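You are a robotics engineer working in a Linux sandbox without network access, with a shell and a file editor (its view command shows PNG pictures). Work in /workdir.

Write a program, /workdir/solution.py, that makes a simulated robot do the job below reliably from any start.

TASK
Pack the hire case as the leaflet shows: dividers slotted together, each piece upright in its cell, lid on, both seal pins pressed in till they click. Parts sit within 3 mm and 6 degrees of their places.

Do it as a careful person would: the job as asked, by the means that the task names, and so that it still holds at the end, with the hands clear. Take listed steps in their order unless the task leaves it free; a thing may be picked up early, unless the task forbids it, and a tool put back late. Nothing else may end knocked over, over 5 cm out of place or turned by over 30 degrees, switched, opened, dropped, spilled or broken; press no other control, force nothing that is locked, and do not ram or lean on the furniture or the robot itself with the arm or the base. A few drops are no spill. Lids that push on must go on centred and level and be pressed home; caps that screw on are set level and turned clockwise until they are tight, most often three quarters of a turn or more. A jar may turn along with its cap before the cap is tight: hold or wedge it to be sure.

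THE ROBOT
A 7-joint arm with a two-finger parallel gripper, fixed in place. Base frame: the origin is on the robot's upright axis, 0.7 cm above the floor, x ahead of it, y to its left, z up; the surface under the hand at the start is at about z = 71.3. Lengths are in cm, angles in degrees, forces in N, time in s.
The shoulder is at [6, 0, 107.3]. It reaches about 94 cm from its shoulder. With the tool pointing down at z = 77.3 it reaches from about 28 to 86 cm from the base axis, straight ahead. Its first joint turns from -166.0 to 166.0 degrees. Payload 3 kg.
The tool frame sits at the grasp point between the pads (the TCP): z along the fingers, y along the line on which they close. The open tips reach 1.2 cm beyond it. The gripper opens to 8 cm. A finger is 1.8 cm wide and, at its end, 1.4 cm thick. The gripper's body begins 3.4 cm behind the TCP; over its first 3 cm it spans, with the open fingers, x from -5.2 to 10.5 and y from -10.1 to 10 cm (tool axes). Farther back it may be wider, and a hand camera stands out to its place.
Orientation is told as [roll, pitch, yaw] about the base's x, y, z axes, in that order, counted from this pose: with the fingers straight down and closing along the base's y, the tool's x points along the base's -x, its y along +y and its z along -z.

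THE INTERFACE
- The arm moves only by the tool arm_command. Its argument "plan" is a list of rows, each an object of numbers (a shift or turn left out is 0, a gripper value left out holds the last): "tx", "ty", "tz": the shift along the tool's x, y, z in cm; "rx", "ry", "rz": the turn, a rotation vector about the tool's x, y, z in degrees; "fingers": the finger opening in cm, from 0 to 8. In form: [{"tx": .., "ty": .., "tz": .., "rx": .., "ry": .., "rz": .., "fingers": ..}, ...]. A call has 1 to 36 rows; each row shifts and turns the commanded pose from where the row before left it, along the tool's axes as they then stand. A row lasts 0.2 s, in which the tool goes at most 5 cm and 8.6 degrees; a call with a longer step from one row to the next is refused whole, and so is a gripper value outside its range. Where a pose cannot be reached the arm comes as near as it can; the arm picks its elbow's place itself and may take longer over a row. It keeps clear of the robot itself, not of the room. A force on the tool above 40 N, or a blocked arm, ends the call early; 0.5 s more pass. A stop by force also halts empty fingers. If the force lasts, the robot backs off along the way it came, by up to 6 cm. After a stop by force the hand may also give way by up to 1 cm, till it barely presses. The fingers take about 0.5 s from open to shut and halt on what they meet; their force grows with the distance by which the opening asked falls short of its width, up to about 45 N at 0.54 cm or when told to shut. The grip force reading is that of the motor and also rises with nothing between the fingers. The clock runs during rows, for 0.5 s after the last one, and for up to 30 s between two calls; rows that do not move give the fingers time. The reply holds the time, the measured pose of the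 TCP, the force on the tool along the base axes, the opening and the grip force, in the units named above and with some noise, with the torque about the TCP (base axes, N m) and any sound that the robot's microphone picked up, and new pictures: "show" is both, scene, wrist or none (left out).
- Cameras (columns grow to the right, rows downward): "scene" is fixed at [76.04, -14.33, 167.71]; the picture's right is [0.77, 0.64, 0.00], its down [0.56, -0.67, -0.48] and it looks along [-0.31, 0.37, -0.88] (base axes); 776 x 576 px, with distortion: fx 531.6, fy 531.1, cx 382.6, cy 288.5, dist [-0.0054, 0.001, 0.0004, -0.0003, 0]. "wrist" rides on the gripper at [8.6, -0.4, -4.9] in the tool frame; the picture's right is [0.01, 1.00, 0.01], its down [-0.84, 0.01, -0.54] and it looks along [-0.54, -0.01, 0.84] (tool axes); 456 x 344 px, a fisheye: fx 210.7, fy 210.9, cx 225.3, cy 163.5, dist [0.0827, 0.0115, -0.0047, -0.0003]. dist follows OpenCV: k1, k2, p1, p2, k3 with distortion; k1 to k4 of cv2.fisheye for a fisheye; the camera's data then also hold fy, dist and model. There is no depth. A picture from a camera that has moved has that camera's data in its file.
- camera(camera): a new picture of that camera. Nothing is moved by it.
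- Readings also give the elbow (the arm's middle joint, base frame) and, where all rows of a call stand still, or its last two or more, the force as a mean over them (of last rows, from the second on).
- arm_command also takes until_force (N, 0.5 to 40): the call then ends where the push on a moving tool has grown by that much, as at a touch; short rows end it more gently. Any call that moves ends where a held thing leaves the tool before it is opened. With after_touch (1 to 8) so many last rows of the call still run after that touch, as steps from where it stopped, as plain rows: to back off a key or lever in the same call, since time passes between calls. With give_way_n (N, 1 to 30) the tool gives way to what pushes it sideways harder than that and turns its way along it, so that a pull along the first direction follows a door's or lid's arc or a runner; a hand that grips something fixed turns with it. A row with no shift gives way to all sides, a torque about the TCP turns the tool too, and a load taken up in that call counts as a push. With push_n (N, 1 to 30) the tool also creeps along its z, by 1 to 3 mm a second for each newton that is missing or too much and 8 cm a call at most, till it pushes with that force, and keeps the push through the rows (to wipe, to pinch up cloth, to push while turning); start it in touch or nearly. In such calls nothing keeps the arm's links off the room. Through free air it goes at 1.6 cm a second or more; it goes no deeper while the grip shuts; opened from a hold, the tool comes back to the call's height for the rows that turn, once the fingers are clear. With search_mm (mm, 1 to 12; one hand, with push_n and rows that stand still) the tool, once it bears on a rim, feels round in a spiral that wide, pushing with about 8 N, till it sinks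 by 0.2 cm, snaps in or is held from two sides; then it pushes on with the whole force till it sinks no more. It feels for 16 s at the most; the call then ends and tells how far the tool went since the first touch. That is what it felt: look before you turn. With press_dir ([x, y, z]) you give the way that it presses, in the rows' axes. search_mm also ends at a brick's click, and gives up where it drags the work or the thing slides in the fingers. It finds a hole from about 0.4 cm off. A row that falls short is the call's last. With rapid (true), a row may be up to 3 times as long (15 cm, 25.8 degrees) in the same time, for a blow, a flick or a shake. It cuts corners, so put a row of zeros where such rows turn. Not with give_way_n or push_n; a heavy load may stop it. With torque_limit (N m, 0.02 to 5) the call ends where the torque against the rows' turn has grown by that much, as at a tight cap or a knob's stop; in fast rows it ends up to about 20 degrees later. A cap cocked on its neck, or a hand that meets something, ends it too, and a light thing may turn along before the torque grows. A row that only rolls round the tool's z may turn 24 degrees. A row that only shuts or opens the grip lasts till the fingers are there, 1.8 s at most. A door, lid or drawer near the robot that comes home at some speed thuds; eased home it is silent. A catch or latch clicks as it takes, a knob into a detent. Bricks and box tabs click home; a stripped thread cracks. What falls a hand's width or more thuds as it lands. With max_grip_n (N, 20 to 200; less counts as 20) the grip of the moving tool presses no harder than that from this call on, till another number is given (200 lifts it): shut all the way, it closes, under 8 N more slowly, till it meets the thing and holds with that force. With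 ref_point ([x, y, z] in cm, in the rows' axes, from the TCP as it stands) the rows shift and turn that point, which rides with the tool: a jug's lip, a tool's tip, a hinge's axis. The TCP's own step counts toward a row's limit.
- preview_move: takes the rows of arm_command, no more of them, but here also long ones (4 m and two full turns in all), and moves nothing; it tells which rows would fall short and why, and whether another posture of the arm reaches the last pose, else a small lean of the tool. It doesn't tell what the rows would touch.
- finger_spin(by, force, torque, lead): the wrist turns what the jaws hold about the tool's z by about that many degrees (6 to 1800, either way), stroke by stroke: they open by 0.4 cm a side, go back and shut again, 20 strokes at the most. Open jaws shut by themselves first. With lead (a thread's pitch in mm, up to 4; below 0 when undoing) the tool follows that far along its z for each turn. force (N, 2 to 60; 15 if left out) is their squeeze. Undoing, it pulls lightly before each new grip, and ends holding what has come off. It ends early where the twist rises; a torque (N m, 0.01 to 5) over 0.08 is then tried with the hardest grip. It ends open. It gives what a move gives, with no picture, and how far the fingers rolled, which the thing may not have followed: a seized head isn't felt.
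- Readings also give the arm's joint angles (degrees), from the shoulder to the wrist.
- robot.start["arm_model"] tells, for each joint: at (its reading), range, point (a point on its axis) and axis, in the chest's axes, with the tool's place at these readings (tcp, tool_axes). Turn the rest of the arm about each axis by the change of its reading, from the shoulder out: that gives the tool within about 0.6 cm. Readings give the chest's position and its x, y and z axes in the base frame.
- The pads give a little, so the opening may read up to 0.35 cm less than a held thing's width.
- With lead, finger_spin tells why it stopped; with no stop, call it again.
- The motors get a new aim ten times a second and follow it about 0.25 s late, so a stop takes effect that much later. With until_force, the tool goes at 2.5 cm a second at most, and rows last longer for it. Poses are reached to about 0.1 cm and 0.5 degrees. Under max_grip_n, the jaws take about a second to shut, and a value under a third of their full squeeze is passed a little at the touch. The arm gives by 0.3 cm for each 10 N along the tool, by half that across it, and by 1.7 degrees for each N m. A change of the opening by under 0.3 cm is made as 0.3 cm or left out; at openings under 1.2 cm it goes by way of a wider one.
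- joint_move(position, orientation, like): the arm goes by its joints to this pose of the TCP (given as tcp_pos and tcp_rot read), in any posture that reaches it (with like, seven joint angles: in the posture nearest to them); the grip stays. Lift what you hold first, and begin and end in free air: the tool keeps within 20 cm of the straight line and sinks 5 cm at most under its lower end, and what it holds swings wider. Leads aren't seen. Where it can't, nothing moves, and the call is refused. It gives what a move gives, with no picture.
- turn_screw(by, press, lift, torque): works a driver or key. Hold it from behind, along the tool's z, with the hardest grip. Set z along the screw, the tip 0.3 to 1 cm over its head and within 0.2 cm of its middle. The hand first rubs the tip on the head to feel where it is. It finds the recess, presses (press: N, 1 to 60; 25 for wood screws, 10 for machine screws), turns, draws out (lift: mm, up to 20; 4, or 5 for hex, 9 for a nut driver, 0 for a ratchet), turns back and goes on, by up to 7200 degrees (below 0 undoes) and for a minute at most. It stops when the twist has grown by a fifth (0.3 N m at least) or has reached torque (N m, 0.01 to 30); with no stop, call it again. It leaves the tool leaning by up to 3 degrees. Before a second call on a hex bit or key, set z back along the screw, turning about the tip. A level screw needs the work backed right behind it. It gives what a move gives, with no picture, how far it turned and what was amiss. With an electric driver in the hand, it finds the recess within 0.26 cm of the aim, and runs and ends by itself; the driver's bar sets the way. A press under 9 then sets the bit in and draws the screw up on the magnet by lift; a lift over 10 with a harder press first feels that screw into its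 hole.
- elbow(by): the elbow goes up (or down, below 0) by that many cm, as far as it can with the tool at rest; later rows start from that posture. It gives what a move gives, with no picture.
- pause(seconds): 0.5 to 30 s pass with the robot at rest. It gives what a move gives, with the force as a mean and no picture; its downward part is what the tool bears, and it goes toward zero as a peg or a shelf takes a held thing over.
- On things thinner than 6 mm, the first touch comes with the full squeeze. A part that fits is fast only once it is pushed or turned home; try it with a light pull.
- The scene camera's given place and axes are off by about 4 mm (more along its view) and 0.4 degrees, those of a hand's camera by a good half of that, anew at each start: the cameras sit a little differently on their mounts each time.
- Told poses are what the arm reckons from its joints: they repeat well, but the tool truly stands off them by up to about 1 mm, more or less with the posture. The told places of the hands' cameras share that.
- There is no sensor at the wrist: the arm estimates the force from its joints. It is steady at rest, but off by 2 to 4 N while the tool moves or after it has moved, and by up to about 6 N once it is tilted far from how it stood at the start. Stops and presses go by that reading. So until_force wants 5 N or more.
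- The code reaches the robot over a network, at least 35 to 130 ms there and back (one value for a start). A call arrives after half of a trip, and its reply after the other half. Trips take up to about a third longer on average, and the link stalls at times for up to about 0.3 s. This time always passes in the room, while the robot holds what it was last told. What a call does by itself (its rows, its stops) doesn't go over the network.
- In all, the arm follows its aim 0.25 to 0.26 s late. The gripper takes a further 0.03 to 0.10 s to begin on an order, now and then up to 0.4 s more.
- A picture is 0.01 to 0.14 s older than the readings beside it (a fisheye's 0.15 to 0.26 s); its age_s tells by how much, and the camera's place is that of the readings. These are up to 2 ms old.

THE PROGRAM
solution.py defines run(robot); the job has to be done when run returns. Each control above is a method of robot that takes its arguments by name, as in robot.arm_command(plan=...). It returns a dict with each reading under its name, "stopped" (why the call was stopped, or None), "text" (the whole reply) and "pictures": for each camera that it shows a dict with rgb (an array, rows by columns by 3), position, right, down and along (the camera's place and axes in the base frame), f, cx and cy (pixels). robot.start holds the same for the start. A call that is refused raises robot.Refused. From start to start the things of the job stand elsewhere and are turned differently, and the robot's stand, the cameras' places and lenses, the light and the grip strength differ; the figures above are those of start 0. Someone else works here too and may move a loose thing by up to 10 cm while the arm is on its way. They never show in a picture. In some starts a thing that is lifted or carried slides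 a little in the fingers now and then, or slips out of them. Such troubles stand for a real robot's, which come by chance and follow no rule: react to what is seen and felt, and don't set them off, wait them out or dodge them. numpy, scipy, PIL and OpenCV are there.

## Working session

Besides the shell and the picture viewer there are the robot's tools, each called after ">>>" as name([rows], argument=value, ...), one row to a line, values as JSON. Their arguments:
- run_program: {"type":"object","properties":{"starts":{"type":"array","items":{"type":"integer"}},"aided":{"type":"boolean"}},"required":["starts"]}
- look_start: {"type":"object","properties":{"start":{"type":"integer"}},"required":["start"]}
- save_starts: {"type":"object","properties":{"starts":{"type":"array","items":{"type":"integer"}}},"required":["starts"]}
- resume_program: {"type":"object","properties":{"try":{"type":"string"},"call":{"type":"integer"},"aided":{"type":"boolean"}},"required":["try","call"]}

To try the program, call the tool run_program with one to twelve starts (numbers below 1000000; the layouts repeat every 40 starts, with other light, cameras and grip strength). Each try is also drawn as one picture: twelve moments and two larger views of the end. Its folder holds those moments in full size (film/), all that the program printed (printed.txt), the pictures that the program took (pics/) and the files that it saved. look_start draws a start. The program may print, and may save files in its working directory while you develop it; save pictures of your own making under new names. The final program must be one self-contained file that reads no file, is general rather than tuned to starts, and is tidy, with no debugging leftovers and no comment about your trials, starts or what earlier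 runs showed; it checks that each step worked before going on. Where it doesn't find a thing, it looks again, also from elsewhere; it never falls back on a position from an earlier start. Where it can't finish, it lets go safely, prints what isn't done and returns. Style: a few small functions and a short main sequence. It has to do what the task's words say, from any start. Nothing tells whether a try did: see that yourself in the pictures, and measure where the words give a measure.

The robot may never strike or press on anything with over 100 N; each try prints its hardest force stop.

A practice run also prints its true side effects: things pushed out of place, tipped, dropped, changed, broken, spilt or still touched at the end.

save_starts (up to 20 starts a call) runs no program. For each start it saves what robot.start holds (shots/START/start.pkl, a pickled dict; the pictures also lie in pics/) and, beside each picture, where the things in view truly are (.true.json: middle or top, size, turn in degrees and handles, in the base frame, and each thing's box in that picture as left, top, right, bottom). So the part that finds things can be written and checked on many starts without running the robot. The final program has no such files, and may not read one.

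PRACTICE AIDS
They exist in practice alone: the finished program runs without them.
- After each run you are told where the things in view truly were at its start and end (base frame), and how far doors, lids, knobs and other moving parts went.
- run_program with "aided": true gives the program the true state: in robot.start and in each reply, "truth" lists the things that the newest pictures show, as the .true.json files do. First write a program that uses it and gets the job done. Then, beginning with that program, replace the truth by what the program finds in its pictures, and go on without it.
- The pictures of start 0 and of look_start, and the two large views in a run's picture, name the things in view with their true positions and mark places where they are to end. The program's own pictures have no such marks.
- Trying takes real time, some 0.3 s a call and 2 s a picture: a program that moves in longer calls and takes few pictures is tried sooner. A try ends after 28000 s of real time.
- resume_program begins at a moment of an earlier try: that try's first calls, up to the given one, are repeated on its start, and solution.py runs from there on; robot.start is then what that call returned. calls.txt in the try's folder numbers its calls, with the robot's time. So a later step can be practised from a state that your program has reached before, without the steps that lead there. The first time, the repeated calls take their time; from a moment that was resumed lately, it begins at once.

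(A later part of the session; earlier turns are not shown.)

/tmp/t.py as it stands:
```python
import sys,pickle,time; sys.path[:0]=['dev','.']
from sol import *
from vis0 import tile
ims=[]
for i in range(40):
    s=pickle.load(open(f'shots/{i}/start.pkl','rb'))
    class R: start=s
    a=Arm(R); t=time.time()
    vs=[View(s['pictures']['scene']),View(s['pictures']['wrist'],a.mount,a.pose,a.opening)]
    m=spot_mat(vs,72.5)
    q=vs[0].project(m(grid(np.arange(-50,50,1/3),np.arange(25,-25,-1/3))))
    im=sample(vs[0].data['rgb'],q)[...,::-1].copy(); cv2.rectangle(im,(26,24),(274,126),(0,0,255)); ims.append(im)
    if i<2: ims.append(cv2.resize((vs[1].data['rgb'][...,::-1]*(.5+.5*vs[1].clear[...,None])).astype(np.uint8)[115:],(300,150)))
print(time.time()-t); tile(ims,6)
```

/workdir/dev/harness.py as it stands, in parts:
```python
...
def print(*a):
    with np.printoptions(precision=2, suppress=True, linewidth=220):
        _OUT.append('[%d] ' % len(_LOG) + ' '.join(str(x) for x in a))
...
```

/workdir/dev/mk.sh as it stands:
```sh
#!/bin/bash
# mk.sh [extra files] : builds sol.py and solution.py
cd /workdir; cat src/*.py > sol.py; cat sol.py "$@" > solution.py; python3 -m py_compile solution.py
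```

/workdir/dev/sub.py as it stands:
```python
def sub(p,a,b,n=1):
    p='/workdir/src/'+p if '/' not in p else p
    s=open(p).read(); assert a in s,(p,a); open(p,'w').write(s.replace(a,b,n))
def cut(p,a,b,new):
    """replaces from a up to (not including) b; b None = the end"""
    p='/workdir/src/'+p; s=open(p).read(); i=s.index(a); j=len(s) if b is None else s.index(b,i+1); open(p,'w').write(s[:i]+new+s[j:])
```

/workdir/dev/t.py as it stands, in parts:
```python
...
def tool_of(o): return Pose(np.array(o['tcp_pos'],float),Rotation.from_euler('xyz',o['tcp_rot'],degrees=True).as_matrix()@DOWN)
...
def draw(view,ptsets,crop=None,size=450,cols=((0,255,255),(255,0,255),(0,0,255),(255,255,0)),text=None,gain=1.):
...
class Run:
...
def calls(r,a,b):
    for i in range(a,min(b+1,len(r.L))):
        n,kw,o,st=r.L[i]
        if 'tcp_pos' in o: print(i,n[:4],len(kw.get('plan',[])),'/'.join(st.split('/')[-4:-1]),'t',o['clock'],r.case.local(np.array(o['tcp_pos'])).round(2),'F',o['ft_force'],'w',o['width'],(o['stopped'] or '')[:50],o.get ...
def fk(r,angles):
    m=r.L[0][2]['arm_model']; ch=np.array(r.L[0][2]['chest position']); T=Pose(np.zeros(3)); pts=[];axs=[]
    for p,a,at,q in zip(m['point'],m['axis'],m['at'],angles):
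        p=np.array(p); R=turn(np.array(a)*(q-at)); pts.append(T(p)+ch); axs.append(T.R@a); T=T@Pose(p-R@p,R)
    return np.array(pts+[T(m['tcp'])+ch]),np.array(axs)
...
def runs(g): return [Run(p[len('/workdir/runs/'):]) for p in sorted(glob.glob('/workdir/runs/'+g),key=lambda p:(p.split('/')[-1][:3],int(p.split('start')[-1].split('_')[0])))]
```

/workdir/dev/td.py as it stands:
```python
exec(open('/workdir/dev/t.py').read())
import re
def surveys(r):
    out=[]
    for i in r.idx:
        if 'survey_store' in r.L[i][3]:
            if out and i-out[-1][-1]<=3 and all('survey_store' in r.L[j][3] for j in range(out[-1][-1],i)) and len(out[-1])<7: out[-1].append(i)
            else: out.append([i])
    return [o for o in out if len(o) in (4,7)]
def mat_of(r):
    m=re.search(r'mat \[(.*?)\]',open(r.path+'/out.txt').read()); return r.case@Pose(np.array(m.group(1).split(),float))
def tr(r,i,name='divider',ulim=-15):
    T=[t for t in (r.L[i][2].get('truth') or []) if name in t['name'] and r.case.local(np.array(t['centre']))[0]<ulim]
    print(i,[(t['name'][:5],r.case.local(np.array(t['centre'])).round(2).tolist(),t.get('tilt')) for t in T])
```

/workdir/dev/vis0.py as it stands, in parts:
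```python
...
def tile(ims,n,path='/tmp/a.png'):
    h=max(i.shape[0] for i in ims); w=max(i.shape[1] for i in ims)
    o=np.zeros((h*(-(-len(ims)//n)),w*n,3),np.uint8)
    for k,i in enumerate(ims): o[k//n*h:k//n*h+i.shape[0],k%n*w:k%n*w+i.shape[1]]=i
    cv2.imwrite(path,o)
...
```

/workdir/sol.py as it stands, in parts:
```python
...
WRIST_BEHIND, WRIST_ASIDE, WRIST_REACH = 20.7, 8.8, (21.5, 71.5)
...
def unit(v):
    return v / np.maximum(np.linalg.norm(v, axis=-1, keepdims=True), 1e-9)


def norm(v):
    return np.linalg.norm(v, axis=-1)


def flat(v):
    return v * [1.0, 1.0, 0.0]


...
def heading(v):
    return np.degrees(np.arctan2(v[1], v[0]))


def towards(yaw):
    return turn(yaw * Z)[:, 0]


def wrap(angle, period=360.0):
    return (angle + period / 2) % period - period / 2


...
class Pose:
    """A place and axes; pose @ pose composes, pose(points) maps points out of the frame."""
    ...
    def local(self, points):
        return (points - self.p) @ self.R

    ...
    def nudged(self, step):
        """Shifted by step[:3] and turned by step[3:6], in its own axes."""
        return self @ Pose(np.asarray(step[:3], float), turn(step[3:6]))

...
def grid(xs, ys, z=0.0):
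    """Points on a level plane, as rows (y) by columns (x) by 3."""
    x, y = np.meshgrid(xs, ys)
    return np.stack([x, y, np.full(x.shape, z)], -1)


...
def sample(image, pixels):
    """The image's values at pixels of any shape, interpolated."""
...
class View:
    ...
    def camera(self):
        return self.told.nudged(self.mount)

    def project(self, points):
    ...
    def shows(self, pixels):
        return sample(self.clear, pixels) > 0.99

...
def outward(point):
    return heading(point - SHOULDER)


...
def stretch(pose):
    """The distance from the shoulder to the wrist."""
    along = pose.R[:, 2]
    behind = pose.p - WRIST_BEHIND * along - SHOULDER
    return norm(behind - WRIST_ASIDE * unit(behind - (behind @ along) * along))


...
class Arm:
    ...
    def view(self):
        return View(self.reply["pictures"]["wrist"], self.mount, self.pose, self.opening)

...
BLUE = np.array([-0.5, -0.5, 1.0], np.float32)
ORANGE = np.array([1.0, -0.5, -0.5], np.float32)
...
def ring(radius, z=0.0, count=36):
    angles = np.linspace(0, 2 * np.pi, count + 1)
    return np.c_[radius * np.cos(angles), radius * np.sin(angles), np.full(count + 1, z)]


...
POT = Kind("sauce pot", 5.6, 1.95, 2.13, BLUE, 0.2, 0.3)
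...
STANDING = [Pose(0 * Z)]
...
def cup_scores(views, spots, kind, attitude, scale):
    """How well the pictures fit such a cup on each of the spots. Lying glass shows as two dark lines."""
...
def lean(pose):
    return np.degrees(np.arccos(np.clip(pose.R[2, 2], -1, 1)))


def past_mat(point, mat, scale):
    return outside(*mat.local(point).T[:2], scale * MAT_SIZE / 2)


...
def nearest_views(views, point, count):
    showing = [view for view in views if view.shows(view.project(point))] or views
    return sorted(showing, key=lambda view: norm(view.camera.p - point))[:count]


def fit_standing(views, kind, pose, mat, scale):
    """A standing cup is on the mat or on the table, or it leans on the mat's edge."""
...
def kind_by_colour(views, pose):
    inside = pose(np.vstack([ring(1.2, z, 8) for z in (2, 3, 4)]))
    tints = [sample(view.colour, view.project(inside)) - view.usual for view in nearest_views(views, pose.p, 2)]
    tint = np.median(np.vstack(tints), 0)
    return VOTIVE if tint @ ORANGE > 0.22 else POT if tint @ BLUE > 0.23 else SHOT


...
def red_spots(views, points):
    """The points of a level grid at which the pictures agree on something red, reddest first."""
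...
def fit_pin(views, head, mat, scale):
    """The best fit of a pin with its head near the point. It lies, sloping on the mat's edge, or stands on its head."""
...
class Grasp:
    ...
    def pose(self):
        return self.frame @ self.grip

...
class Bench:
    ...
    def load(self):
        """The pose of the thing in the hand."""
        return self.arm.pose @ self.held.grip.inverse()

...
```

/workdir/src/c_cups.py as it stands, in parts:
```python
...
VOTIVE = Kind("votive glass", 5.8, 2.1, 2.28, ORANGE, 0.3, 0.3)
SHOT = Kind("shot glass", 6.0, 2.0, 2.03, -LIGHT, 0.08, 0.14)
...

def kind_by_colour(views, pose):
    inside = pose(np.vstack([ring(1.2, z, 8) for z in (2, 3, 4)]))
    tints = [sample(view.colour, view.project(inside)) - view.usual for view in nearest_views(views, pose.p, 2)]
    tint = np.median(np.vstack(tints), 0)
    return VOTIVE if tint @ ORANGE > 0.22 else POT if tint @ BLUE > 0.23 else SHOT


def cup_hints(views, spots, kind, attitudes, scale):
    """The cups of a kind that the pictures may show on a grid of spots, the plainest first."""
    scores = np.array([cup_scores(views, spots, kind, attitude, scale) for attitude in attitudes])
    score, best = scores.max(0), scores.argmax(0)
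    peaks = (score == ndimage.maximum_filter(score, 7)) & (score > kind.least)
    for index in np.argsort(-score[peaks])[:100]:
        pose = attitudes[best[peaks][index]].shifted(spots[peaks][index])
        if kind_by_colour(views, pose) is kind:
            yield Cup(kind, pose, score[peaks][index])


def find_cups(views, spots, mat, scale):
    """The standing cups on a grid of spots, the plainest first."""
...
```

View /tmp/a.png

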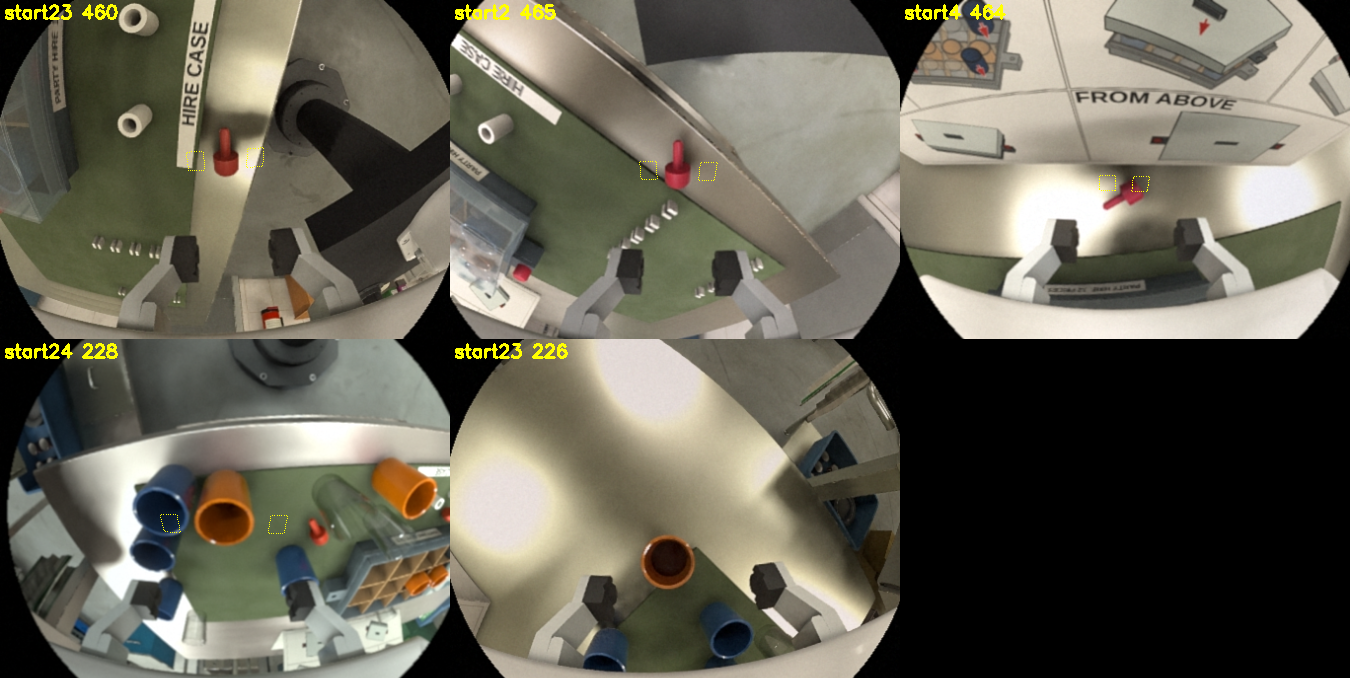

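```bash
cd /workdir && grep -E "\] cups|examined|TROUBLE|ends" runs/030_start24/out.txt | sed -e 's/  */ /g' -e "s/'//g" | cut -c1-330 | head -16; cat > /tmp/f3.py <<'E'
exec(open('/workdir/dev/td.py').read())
r=Run('030_start4')
for i in (466,467):
    P,A=fk(r,r.L[i][2]['joint angles']); print(r.L[i][2]['joint angles']); print(r.case.local(P)[3:].round(1).tolist()); print((A@r.case.R)[4:].round(2).tolist())
print(r.L[467][2]['text'])
r=Run('030_start24')
print([(t['name'][:2],r.case.local(np.array(t['centre'])).round(1).tolist(),t.get('tilt')) for t in r.L[228][2]['truth']])
E
python3 /tmp/f3.py | cut -c1-700
```

```text
[23] cups [(vo, 31.3, 0.2, 0, 0.7), (vo, 30.7, -20.0, 0, 0.69), (vo, 11.3, -20.5, 0, 0.66), (vo, 25.1, 12.1, 0, 0.64), (sa, 23.1, -8.8, 0, 0.83), (sa, 38.5, -16.5, 0, 0.7), (sa, 42.2, -3.0, 13, 0.59), (sh, 40.9, 7.9, 0, 0.51), (sh, 10.8, -14.2, 0, 0.46), (sh, 19.3, -19.0, 0, 0.44), (sh, -2.0, 12.3, 0, 0.42)]
[196] cups [(vo, 31.2, 0.3, 0, 0.73), (vo, 11.3, -20.3, 0, 0.66), (vo, 30.7, -19.8, 0, 0.66), (vo, 25.0, 12.3, 0, 0.65), (sa, 23.0, -8.6, 0, 0.85), (sa, 38.4, -16.3, 0, 0.67), (sa, 42.2, -3.0, 12, 0.57), (sh, 40.8, 8.2, 0, 0.59), (sh, 10.8, -14.0, 0, 0.52), (sh, 19.2, -18.8, 0, 0.46), (sh, -2.1, 12.4, 0, 0.46)]
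[231] TROUBLE something is in the hands way
[240] cups [(vo, 30.7, -19.8, 0, 0.68), (vo, 11.3, -20.3, 0, 0.67), (sa, 23.0, -8.7, 0, 0.84), (sa, 38.5, -16.3, 0, 0.67), (sa, 42.1, -2.8, 13, 0.6), (sh, 40.8, 8.1, 0, 0.58), (sh, 10.8, -14.0, 0, 0.52), (sh, 19.2, -18.8, 0, 0.47), (sh, -2.0, 12.4, 0, 0.44)]
[287] TROUBLE something is in the hands way
[296] cups [(vo, 30.7, -19.8, 0, 0.68), (sa, 23.0, -8.6, 0, 0.83), (sa, 38.4, -16.3, 0, 0.67), (sa, 42.1, -3.0, 12, 0.56), (sh, 40.8, 8.1, 0, 0.58), (sh, 10.7, -14.0, 0, 0.51), (sh, 19.2, -18.8, 0, 0.5), (sh, -2.1, 12.4, 0, 0.47)]
[324] TROUBLE something is in the hands way
[333] cups [(vo, 30.7, -19.8, 0, 0.66), (sa, 23.0, -8.7, 0, 0.83), (sa, 38.4, -16.3, 0, 0.67), (sa, 42.1, -3.0, 12, 0.57), (sh, 40.8, 8.1, 0, 0.59), (sh, 10.7, -14.0, 0, 0.5), (sh, 19.2, -18.8, 0, 0.5), (sh, -2.1, 12.4, 0, 0.46)]
[528] cups [(sa, 35.9, -21.0, 0, 0.68)]
[39.5, 72.6, 9.9, 61.4, -30.1, 20.1, -152.4]
[[7.7, -31.2, 36.4], [6.5, 2.3, 16.1], [6.5, 2.3, 16.1], [4.1, 14.7, 10.4], [4.7, 19.4, 1.6]]
[[-0.06, 0.73, -0.68], [-0.93, -0.29, -0.22], [0.06, 0.47, -0.88]]
[39.5, 72.5, 9.8, 61.5, -30.3, 19.9, -152.2]
[[7.7, -31.3, 36.5], [6.6, 2.3, 16.2], [6.6, 2.3, 16.2], [4.1, 14.7, 10.5], [4.7, 19.5, 1.7]]
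[[-0.06, 0.73, -0.68], [-0.93, -0.29, -0.22], [0.06, 0.47, -0.88]]
clock: 1116.8
tcp_pos: [63.13, 60.55, 74.31]
tcp_rot: [-0.1, 28.5, -141.4]
ft_force: [-1.2, 1.1, -0.4]
mean force: [-0.91, -0.54, -0.02]
wrist_torque: [-0.05, -0.07, -0.11]
width: 1.48
grasp_force: 16.7
joint angles: [39.5, 72.5, 9.8, 61.5, -30.3, 19.9, -152.2]
elbow: [30.2, 21.81, 109.08]
joints allow a turn about the tool's z of: [310.0, -60.0]
the forearm leant on something, up to 43 N
chest position: [0.0, -0.02, 107.3]
chest axes: [[1.0, 0.0, 0.0], [0.0, 1.0, 0.0], [0.0, 0.0, 1.0]]
stops so far: 1
stopped in row 9: the arm was blocked (forearm on something outside); the commanded pose is now the measured one
[('lo', [-0.0, -3.1, 2.4], 0), ('lo', [0.0, 3.0, 2.4], 0), ('sh', [-0.1, -0.0, 2.4], 0), ('sh', [6.2, -0.1, 2.4], 0), ('sh', [-6.2, -0.1, 2.4], 0), ('sh', [19.3, -18.9, 3.1], 0), ('sh', [10.8, -14.1, 3.1], 0), ('sh', [-1.9, 12.3, 3.1], 0), ('sh', [40.7, 7.9, 3.1], 0), ('vo', [30.7, -20.1, 3.0], 0), ('vo', [-9.1, -0.1, 3.4], 0), ('vo', [11.3, -20.4, 3.0], 0), ('vo', [-3.0, -0.1, 3.4], 0), ('sa', [23.0, -8.8, 2.9], 0), ('sa', [42.9, -3.1, 2.6], 11), ('sa', [38.5, -16.5, 2.9], 0)]
```

```bash
cd /workdir && cat > /tmp/f3.py <<'E'
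exec(open('/workdir/dev/td.py').read())
r=Run('030_start24')
V=[r.view(i) for i in r.idx if 189<=i<=195]; print([i for i in r.idx if 189<=i<=195])
p=r.case([35.9,-21,0]); spots=p+grid(*[np.arange(-2,2,.45)]*2)
print(cup_scores(V,spots,POT,STANDING[0],r.scale).max(), kind_by_colour(V,Pose(p)).name)
c=fit_standing(V,POT,Pose(p),mat_of(r),r.scale); print(c.support)
print([r.case.local(v.camera.p).round(1) for v in V])
tile([draw(v,[Pose(p)(np.vstack([ring(1.2, z, 8) for z in (2, 3, 4)]))]) for v in nearest_views(V,p,3)],3)
E
python3 /tmp/f3.py | cut -c1-700; cat dev/ev_cups.py
```

```text
[189, 190, 191, 192, 193, 194, 195]
0.5608700839987089 shot glass
0.6504424778761062
[array([-29.3, -16.8,  26.6]), array([ -7.4, -19.5,  26.6]), array([ 13.8, -19.8,  26.5]), array([ 35.5, -19.2,  26.5]), array([35.9,  4.1, 26.6]), array([16. ,  5.9, 26.5]), array([-7.7,  6. , 26.6])]
exec(open('/workdir/dev/td.py').read())
from multiprocessing import Pool
cv2.setNumThreads(1)
def first_survey(r):
    sv=[j for j in r.idx if 'survey_cups' in r.L[j][3] and 'examine' not in r.L[j][3]]
    return sv[:6] if len(sv)>=6 else None
def job(p):
    r=Run(p[14:]); sv=first_survey(r); s=r.scale; mat=r.case.nudged([-2.45*s,-4.32*s,0,0,0,0])
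    V=[r.view(j) for j in sv]; T={}
    for j in sv:
        for t in r.L[j][2].get('truth') or []:
            if 'glass' in t['name'] or 'pot' in t['name']:
                if all(norm(np.subtract(k,t['centre']))>1 for k in T): T[tuple(t['centre'])]=t
    spots = r.case(grid(np.arange(-24, 54, 0.45), np.arange(-29, 26, 0.45), -0.2)); out=[]
    for kind in KINDS:
        for h in islice(cup_hints(V,spots,kind,STANDING,s),40):
            c=fit_standing(V,kind,h.pose,mat,s); mid=c.pose([0,0,3])
            t=min(T.values(),key=lambda t:norm(flat(t['centre']-mid))); d=norm(flat(t['centre']-mid))
            W=nearest_views(V,mid,2)
            col=np.median(np.vstack([sample(v.colour,v.project(c.pose(ring(1.2,z,8))))-np.median(v.colour[v.clear>0],0) for v in W for z in (2,3,4)]),0)
            out.append((p[14:],kind.name,h.support,c.support,t['name'] if d<3.5 else None,d,col,r.case.local(mid),lean(c.pose),t['tilt']))
    return out,len(T)
if __name__=='__main__':
    P={}
    for p in sorted(glob.glob('/workdir/runs/0*')):
        if os.path.exists(p+'/cal.pkl') and os.path.exists(p+'/log.pkl'):
            r=Run(p[14:])
            if r.truth and first_survey(r): P[r.k]=p
    print(sorted(P))
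    pickle.dump(Pool(2).map(job,list(P.values())),open('/tmp/ev_cups.pkl','wb'))
```

View /tmp/a.png

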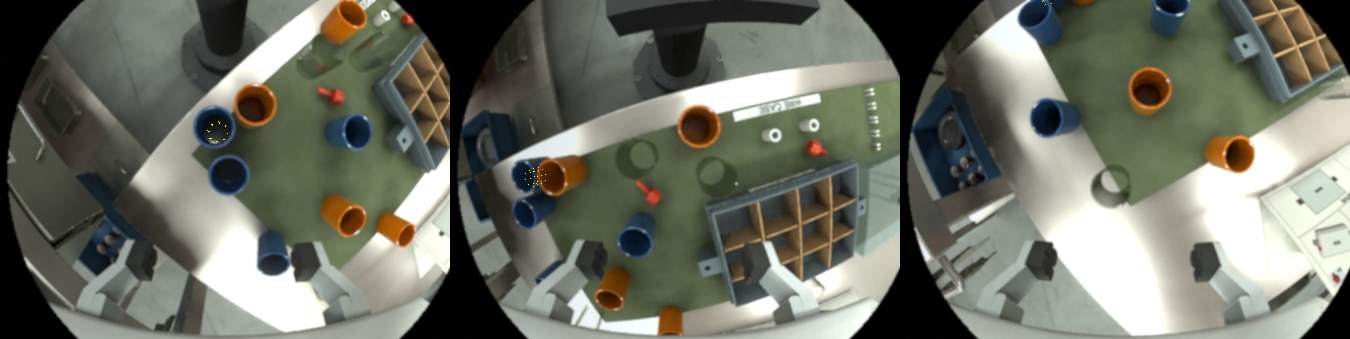

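```bash
cd /workdir && python3 - <<'E'
exec(open('dev/sub.py').read())
cut('c_cups.py','def kind_by_colour','def cup_hints','''def kind_by_colour(view, pose):
    wall = pose(np.vstack([ring(1.8, z, 8) for z in (2.5, 3.7, 4.9)]))
    tint = np.median(sample(view.colour, view.project(wall)), 0) - view.usual
    return VOTIVE if tint @ ORANGE > 0.22 else POT if tint @ BLUE > 0.23 else SHOT


''')
sub('c_cups.py','if kind_by_colour(views, pose) is kind:','if any(kind_by_colour(view, pose) is kind for view in nearest_views(views, pose.p, 2)):')
E
dev/mk.sh dev/harness.py; cat > dev/ev_find.py <<'E'
exec(open('/workdir/dev/td.py').read())
from multiprocessing import Pool
cv2.setNumThreads(1)
def first_survey(r):
    sv=[j for j in r.idx if 'survey_cups' in r.L[j][3] and 'examine' not in r.L[j][3]]
    sv=[j for j in sv if j<sv[0]+9]
    return sv if len(sv)>=6 else None
def job(p):
    r=Run(p[14:]); sv=first_survey(r); s=r.scale; mat=r.case.nudged([-2.45*s,-4.32*s,0,0,0,0])
    V=[r.view(j) for j in sv]; T={}
    for j in sv:
        for t in r.L[j][2].get('truth') or []:
            if 'glass' in t['name'] or 'pot' in t['name']:
                if all(norm(np.subtract(k,t['centre']))>1 for k in T): T[tuple(t['centre'])]=t
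    spots = r.case(grid(np.arange(-40 if len(sv)>6 else -24, 54, 0.45), np.arange(-29, 26, 0.45), -0.2)); out=[]
    C=find_cups(V,spots,mat,s); left=list(T.values())
    for c in C:
        mid=c.pose([0,0,3]); t=min(T.values(),key=lambda t:norm(flat(t['centre']-mid))); d=norm(flat(t['centre']-mid))
        if d<.7 and t['name']==c.kind.name:
            left.remove(t)
            if c.support<=.4: out.append(('weak',c.kind.name[:2],round(float(c.support),2)))
        elif c.support>.33: out.append(('FALSE',c.kind.name[:2],round(float(c.support),2),r.case.local(mid)[:2].round().tolist(),round(float(d),1)))
    out+=[('MISS',t['name'][:2],r.case.local(np.array(t['centre']))[:2].round().tolist(),t['tilt']) for t in left]
    return p[14:],out
if __name__=='__main__':
    P={}
    for p in sorted(glob.glob('/workdir/runs/'+(sys.argv[1] if sys.argv[1:] else '0*'))):
        if os.path.exists(p+'/cal.pkl') and os.path.exists(p+'/log.pkl'):
            r=Run(p[14:])
            if r.truth and first_survey(r): P[r.k]=p
    print(len(P))
    for n,o in Pool(2).map(job,list(P.values())):
        if o: print(n,o)
E
time python3 dev/ev_find.py
```

```text
27
030_start1 [('FALSE', 'sa', 0.76, [32.0, -1.0], 5.7), ('weak', 'sh', 0.4), ('FALSE', 'sh', 0.36, [52.0, -28.0], 13.4)]
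030_start2 [('FALSE', 'sa', 0.83, [24.0, -9.0], 7.7)]
012_start3 [('FALSE', 'sa', 0.75, [38.0, 12.0], 15.2), ('weak', 'sh', 0.35)]
030_start4 [('FALSE', 'sa', 0.57, [42.0, -8.0], 8.9)]
030_start0 [('FALSE', 'sa', 0.76, [37.0, 13.0], 7.4)]
029_start5 [('FALSE', 'sa', 0.71, [28.0, -18.0], 11.9)]
015_start19 [('FALSE', 'sa', 0.65, [38.0, 14.0], 10.3), ('weak', 'sh', 0.39)]
030_start22 [('FALSE', 'sa', 0.58, [42.0, -6.0], 9.5), ('weak', 'sh', 0.38)]
015_start6 [('FALSE', 'sa', 0.78, [32.0, -2.0], 8.4)]
016_start10 [('FALSE', 'sa', 0.79, [34.0, -0.0], 6.6)]
016_start12 [('FALSE', 'sa', 0.77, [19.0, -8.0], 6.4)]
030_start21 [('FALSE', 'sa', 0.8, [31.0, -21.0], 5.7)]
030_start23 [('FALSE', 'sa', 0.78, [34.0, 4.0], 7.6)]
016_start27 [('FALSE', 'sa', 0.64, [35.0, -10.0], 8.0), ('weak', 'sh', 0.39), ('FALSE', 'sh', 0.38, [-8.0, -27.0], 15.9)]
020_start13 [('FALSE', 'sa', 0.71, [21.0, -0.0], 8.1), ('weak', 'sh', 0.36)]
017_start15 [('FALSE', 'sa', 0.6, [20.0, 14.0], 8.9)]
029_start16 [('FALSE', 'sa', 0.73, [26.0, 2.0], 5.9), ('weak', 'sh', 0.36)]
027_start17 [('FALSE', 'sa', 0.82, [29.0, -20.0], 7.1), ('weak', 'sh', 0.4), ('FALSE', 'sh', 0.34, [-24.0, -17.0], 35.0)]
020_start18 [('FALSE', 'sa', 0.73, [36.0, 5.0], 7.5)]
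017_start20 [('FALSE', 'sa', 0.8, [22.0, -0.0], 7.4), ('weak', 'sh', 0.38)]
029_start25 [('FALSE', 'sa', 0.73, [36.0, 11.0], 5.6)]
030_start7 [('FALSE', 'sa', 0.6, [25.0, 12.0], 5.6)]
030_start9 [('FALSE', 'sa', 0.84, [22.0, -16.0], 7.3)]
029_start30 [('FALSE', 'sa', 0.67, [42.0, -21.0], 10.9)]
030_start11 [('FALSE', 'sa', 0.8, [28.0, -10.0], 10.2)]
030_start24 [('FALSE', 'sa', 0.61, [36.0, -21.0], 5.0)]
030_start8 [('FALSE', 'sa', 0.55, [22.0, 11.0], 5.6)]
real	1m23.105s
user	2m25.471s
sys	0m2.197s
```

```bash
cd /workdir && cat > /tmp/f4.py <<'E'
exec(open('/workdir/dev/td.py').read())
D=[]
for r in runs('030*'):
    for l in r.L:
        o=l[2]
        if 'tcp_pos' not in o or 'close_on' not in l[3] and 'release' not in l[3]: continue
        T=tool_of(o); P,A=fk(r,o['joint angles'])
        along=T.R[:,2]; out=towards(outward(T.p)); row=[stretch(T),np.degrees(np.arcsin(A[4][2])),wrap(heading(A[4])-outward(T.p)),o['joint angles'][2],180-lean(T),o['joint angles'][5]]
        for k in (.3,.8,1.0):
            axle=unit(np.cross(out-k*Z,along)); w=T.p-WRIST_BEHIND*along-WRIST_ASIDE*np.cross(along,axle)
            row+=[(P[5]+11*A[5]-w-11*axle)[2],norm(P[5]+11*A[5]-w-11*axle),norm(P[5]-w)]
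        D.append(row)
D=np.array(D); np.set_printoptions(precision=1)
for lo in range(20,72,10):
    m=(D[:,0]>lo)&(D[:,0]<=lo+10); print(lo,m.sum(),np.percentile(D[m,1],[0,50,100]),np.percentile(D[m,2],[0,50,100]),np.percentile(D[m,3],[0,50,100]))
m=D[:,4]>20
print(D[m][np.argsort(D[m,6])][::4])
E
python3 /tmp/f4.py
```

```text
20 13 [-85.8 -82.4 -72.5] [-166.1  -28.4  138.7] [-137.6   -8.4  127.7]
30 88 [-87.2 -74.2 -65.2] [-66.2  -6.7  36.7] [-34.4  -6.6 147.1]
40 213 [-76.4 -64.4 -34.8] [-57.4 -10.3  45.9] [-120.9  -11.3  141.9]
50 247 [-64.7 -54.1 -31.4] [-36.8   0.4  24.6] [-62.8   0.7  36.1]
60 122 [-52.7 -43.1 -27.8] [-20.7  -0.7  23.2] [-46.   -0.9  36. ]
70 25 [-36.2 -29.8 -24.7] [-12.   -0.7   6.3] [-36.4  -2.4  14.7]
[[ 59.8 -39.8 -36.8 -46.5  50.   98.2  -4.7   8.3   5.2  -4.1   6.9   4.3  -3.9   6.6   4.1]
 [ 70.9 -29.8 -12.  -17.3  49.9 108.9  -1.5   3.7   2.3  -0.7   1.7   1.1  -0.5   1.2   0.7]
 [ 54.7 -32.9 -33.1 -60.4  39.9  47.4  -1.2   2.8   1.7  -3.4   6.6   4.1  -4.2   7.8   4.9]
 [ 70.4 -28.7  -8.   -7.6  44.  103.5  -1.    2.7   1.7  -0.4   1.    0.6  -0.2   0.5   0.3]
 [ 68.5 -41.9   5.4  10.4  23.9  26.5  -0.7   4.    2.5  -0.4   2.6   1.6  -0.3   1.7   1.1]
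 [ 52.6 -59.9 -18.  -14.4  24.   50.   -0.5   7.5   4.7  -0.5   5.5   3.4  -0.5   4.8   3. ]
 [ 71.  -33.4  -0.7  -2.4  36.6  23.9  -0.4   2.7   1.7   0.2   2.1   1.3   0.    5.6   3.5]
 [ 56.3 -50.5 -19.4 -14.4  40.1  71.   -0.3   8.    5.   -0.5   4.7   2.9  -0.4   3.6   2.3]
 [ 70.8 -36.2   3.7   9.4  39.8  14.1  -0.2   0.4   0.2  -2.1   3.5   2.2  -4.9   7.9   4.9]
 [ 58.7 -56.  -23.8 -24.8  28.4   7.4  -0.    0.3   0.2   0.    3.2   2.   -0.1   5.    3.1]
 [ 52.5 -56.9 -23.6 -28.4  28.    6.2   0.    0.5   0.3   0.2   3.8   2.4   0.1   5.6   3.5]
 [ 44.5 -47.1 -43.4 -55.2  40.   29.1   0.2   0.5   0.3  -1.9   3.5   2.2  -2.8   4.9   3.1]
 [ 61.4 -52.6 -17.2  -6.8  50.   70.6   0.4   9.    5.6  -0.4   4.7   2.9  -0.4   3.4   2.1]
 [ 60.7 -39.3 -19.4 -43.8  40.1  51.5   0.5   1.1   0.7  -1.6   2.8   1.8  -2.4   4.1   2.6]
 [ 61.7 -44.2   1.5  16.6  40.   61.3   0.6   4.6   2.8   0.    0.8   0.5  -0.    0.4   0.3]
 [ 70.3 -29.7  -5.4 -36.4  50.   96.2   0.7   0.9   0.6  -1.6   2.1   1.3  -2.2   2.9   1.8]
 [ 60.3 -46.2  -0.3  -9.5  28.2  63.5   1.4   2.9   1.8   0.3   0.7   0.4   0.    0.    0. ]
 [ 64.7 -38.1   7.7   5.3  27.8  74.7   1.5   3.3   2.1   0.6   1.4   0.9   0.3   0.8   0.5]
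 [ 70.6 -30.3  -8.5 -21.7  27.9  37.1   2.    4.2   2.6   0.8   1.6   0.9   0.    0.1   0.1]
 [ 57.7 -57.7  13.6   4.1  49.9  78.5   5.5   7.2   4.5   3.2   4.2   2.6   2.5   3.3   2.1]
 [ 56.9 -57.5   6.8  -7.8  60.   69.2   8.1   9.7   6.    4.3   5.    3.1   3.    3.5   2.2]]
```

```bash
cd /workdir && cat > /tmp/f3.py <<'E'
exec(open('/workdir/dev/td.py').read())
r=Run('030_start9'); a=pickle.load(open(r.path+'/cal2.pkl','rb')); mat=Pose(*a[:2])
V=[r.view(i) for i in r.idx if 1<i<12]
S=red_spots(V,r.case(grid(np.arange(-30,40,.25),np.arange(-28,15,.25),1.))); print(r.case.local(S))
ims=[]
for s in S[:2]:
    W=nearest_views(V,s,3); f=fit_pin(W,s,mat,r.scale); print(r.case.local(f.pose.p),r.case.R.T@f.pose.R[:,2],f.support,past_mat(f.pose([[0,0,0],[0,0,.5],[0,0,1.3]]),mat,r.scale))
    ims+=[draw(v,[],crop=s+grid([-7,7],[-7,7]),size=300) for v in W]
calls(r,10,16)
tile(ims,3)
E
python3 /tmp/f3.py | cut -c1-200
```

```text
[[ -9.75 -18.75   1.  ]
 [ 30.25  -6.5    1.  ]
 [ 20.75 -26.     1.  ]
 [ 19.75 -24.75   1.  ]
 [ 21.     6.     1.  ]
 [ 39.75 -18.25   1.  ]
 [ 22.75   6.75   1.  ]
 [ 37.25 -16.75   1.  ]
 [ 38.25 -18.75   1.  ]
 [  0.25 -20.75   1.  ]]
[-10.285 -19.019   1.034] [ 0.915  0.402 -0.008] 0.9230769230769231 [-1.825 -2.027 -2.35 ]
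[31.693 -7.507  0.985] [-0.663  0.749  0.   ] 0.3395061728395062 [-7.374 -7.705 -8.236]
10 arm_ 36 look_at/look_from/follow t 39.7 [17.99 -1.03 12.24] F [-0.1, 0.9, 0.1] w 8.01   
11 arm_ 3 look_at/look_from/follow t 40.9 [17.97 -1.05 10.81] F [-1.2, 0.9, 1.4] w 8.01   P
12 arm_ 22 study_case/go/follow t 46.0 [0.02 0.01 8.05] F [-1.1, 1.2, 0.5] w 0.0   
13 arm_ 12 sink/feel/follow t 49.0 [ 0.07 -0.03  2.52] F [-1.6, -0.1, -0.4] w 0.0   
14 arm_ 13 sink/feel/follow t 51.1 [ 0.04 -0.02  1.6 ] F [-1.3, 1.0, 0.6] w 0.0 stopped in row 8: the force on the tool changed by  
15 arm_ 5 study_case/shift/follow t 52.7 [-0.01 -0.05  8.5 ] F [-0.2, 0.8, -1.5] w 0.0  thud, thud 
16 arm_ 15 look_at/look_from/follow t 56.7 [-31.53 -11.14  18.66] F [-0.6, 0.0, 1.6] w 8.01   P
```

View /tmp/a.png

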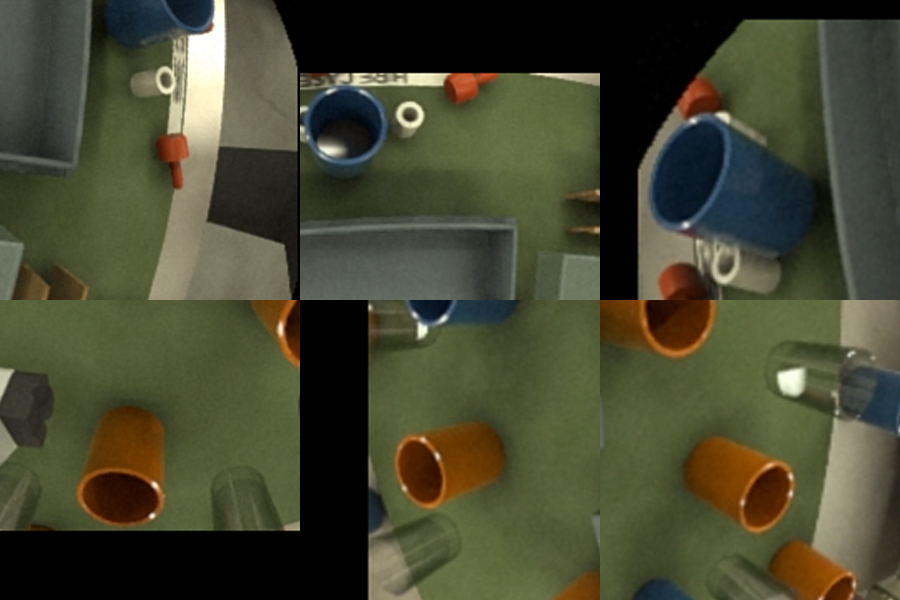

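```bash
cd /workdir && cat > /tmp/f3.py <<'E'
exec(open('/workdir/dev/td.py').read())
r=Run('030_start9'); a=pickle.load(open(r.path+'/cal2.pkl','rb')); mat=Pose(*a[:2])
V=[r.view(i) for i in r.idx if 1<i<12]
s=r.case([.25,-20.75,1]); W=[v for v in V if v.shows(v.project(s))]
f=fit_pin(W,s,mat,r.scale); print(r.case.local(f.pose.p),r.case.R.T@f.pose.R[:,2],f.support,past_mat(f.pose([[0,0,0],[0,0,.5],[0,0,1.3]]),mat,r.scale))
ims=[draw(v,[],crop=s+grid([-5,5],[-5,5]),size=300) for v in W+[r.view(1,'scene')]]
tile(ims,4)
E
python3 /tmp/f3.py | cut -c1-200
```

```text
[  0.653 -20.523   0.881] [-0.983 -0.164  0.079] 0.6648501362397821 [-0.338 -0.255 -0.123]
```

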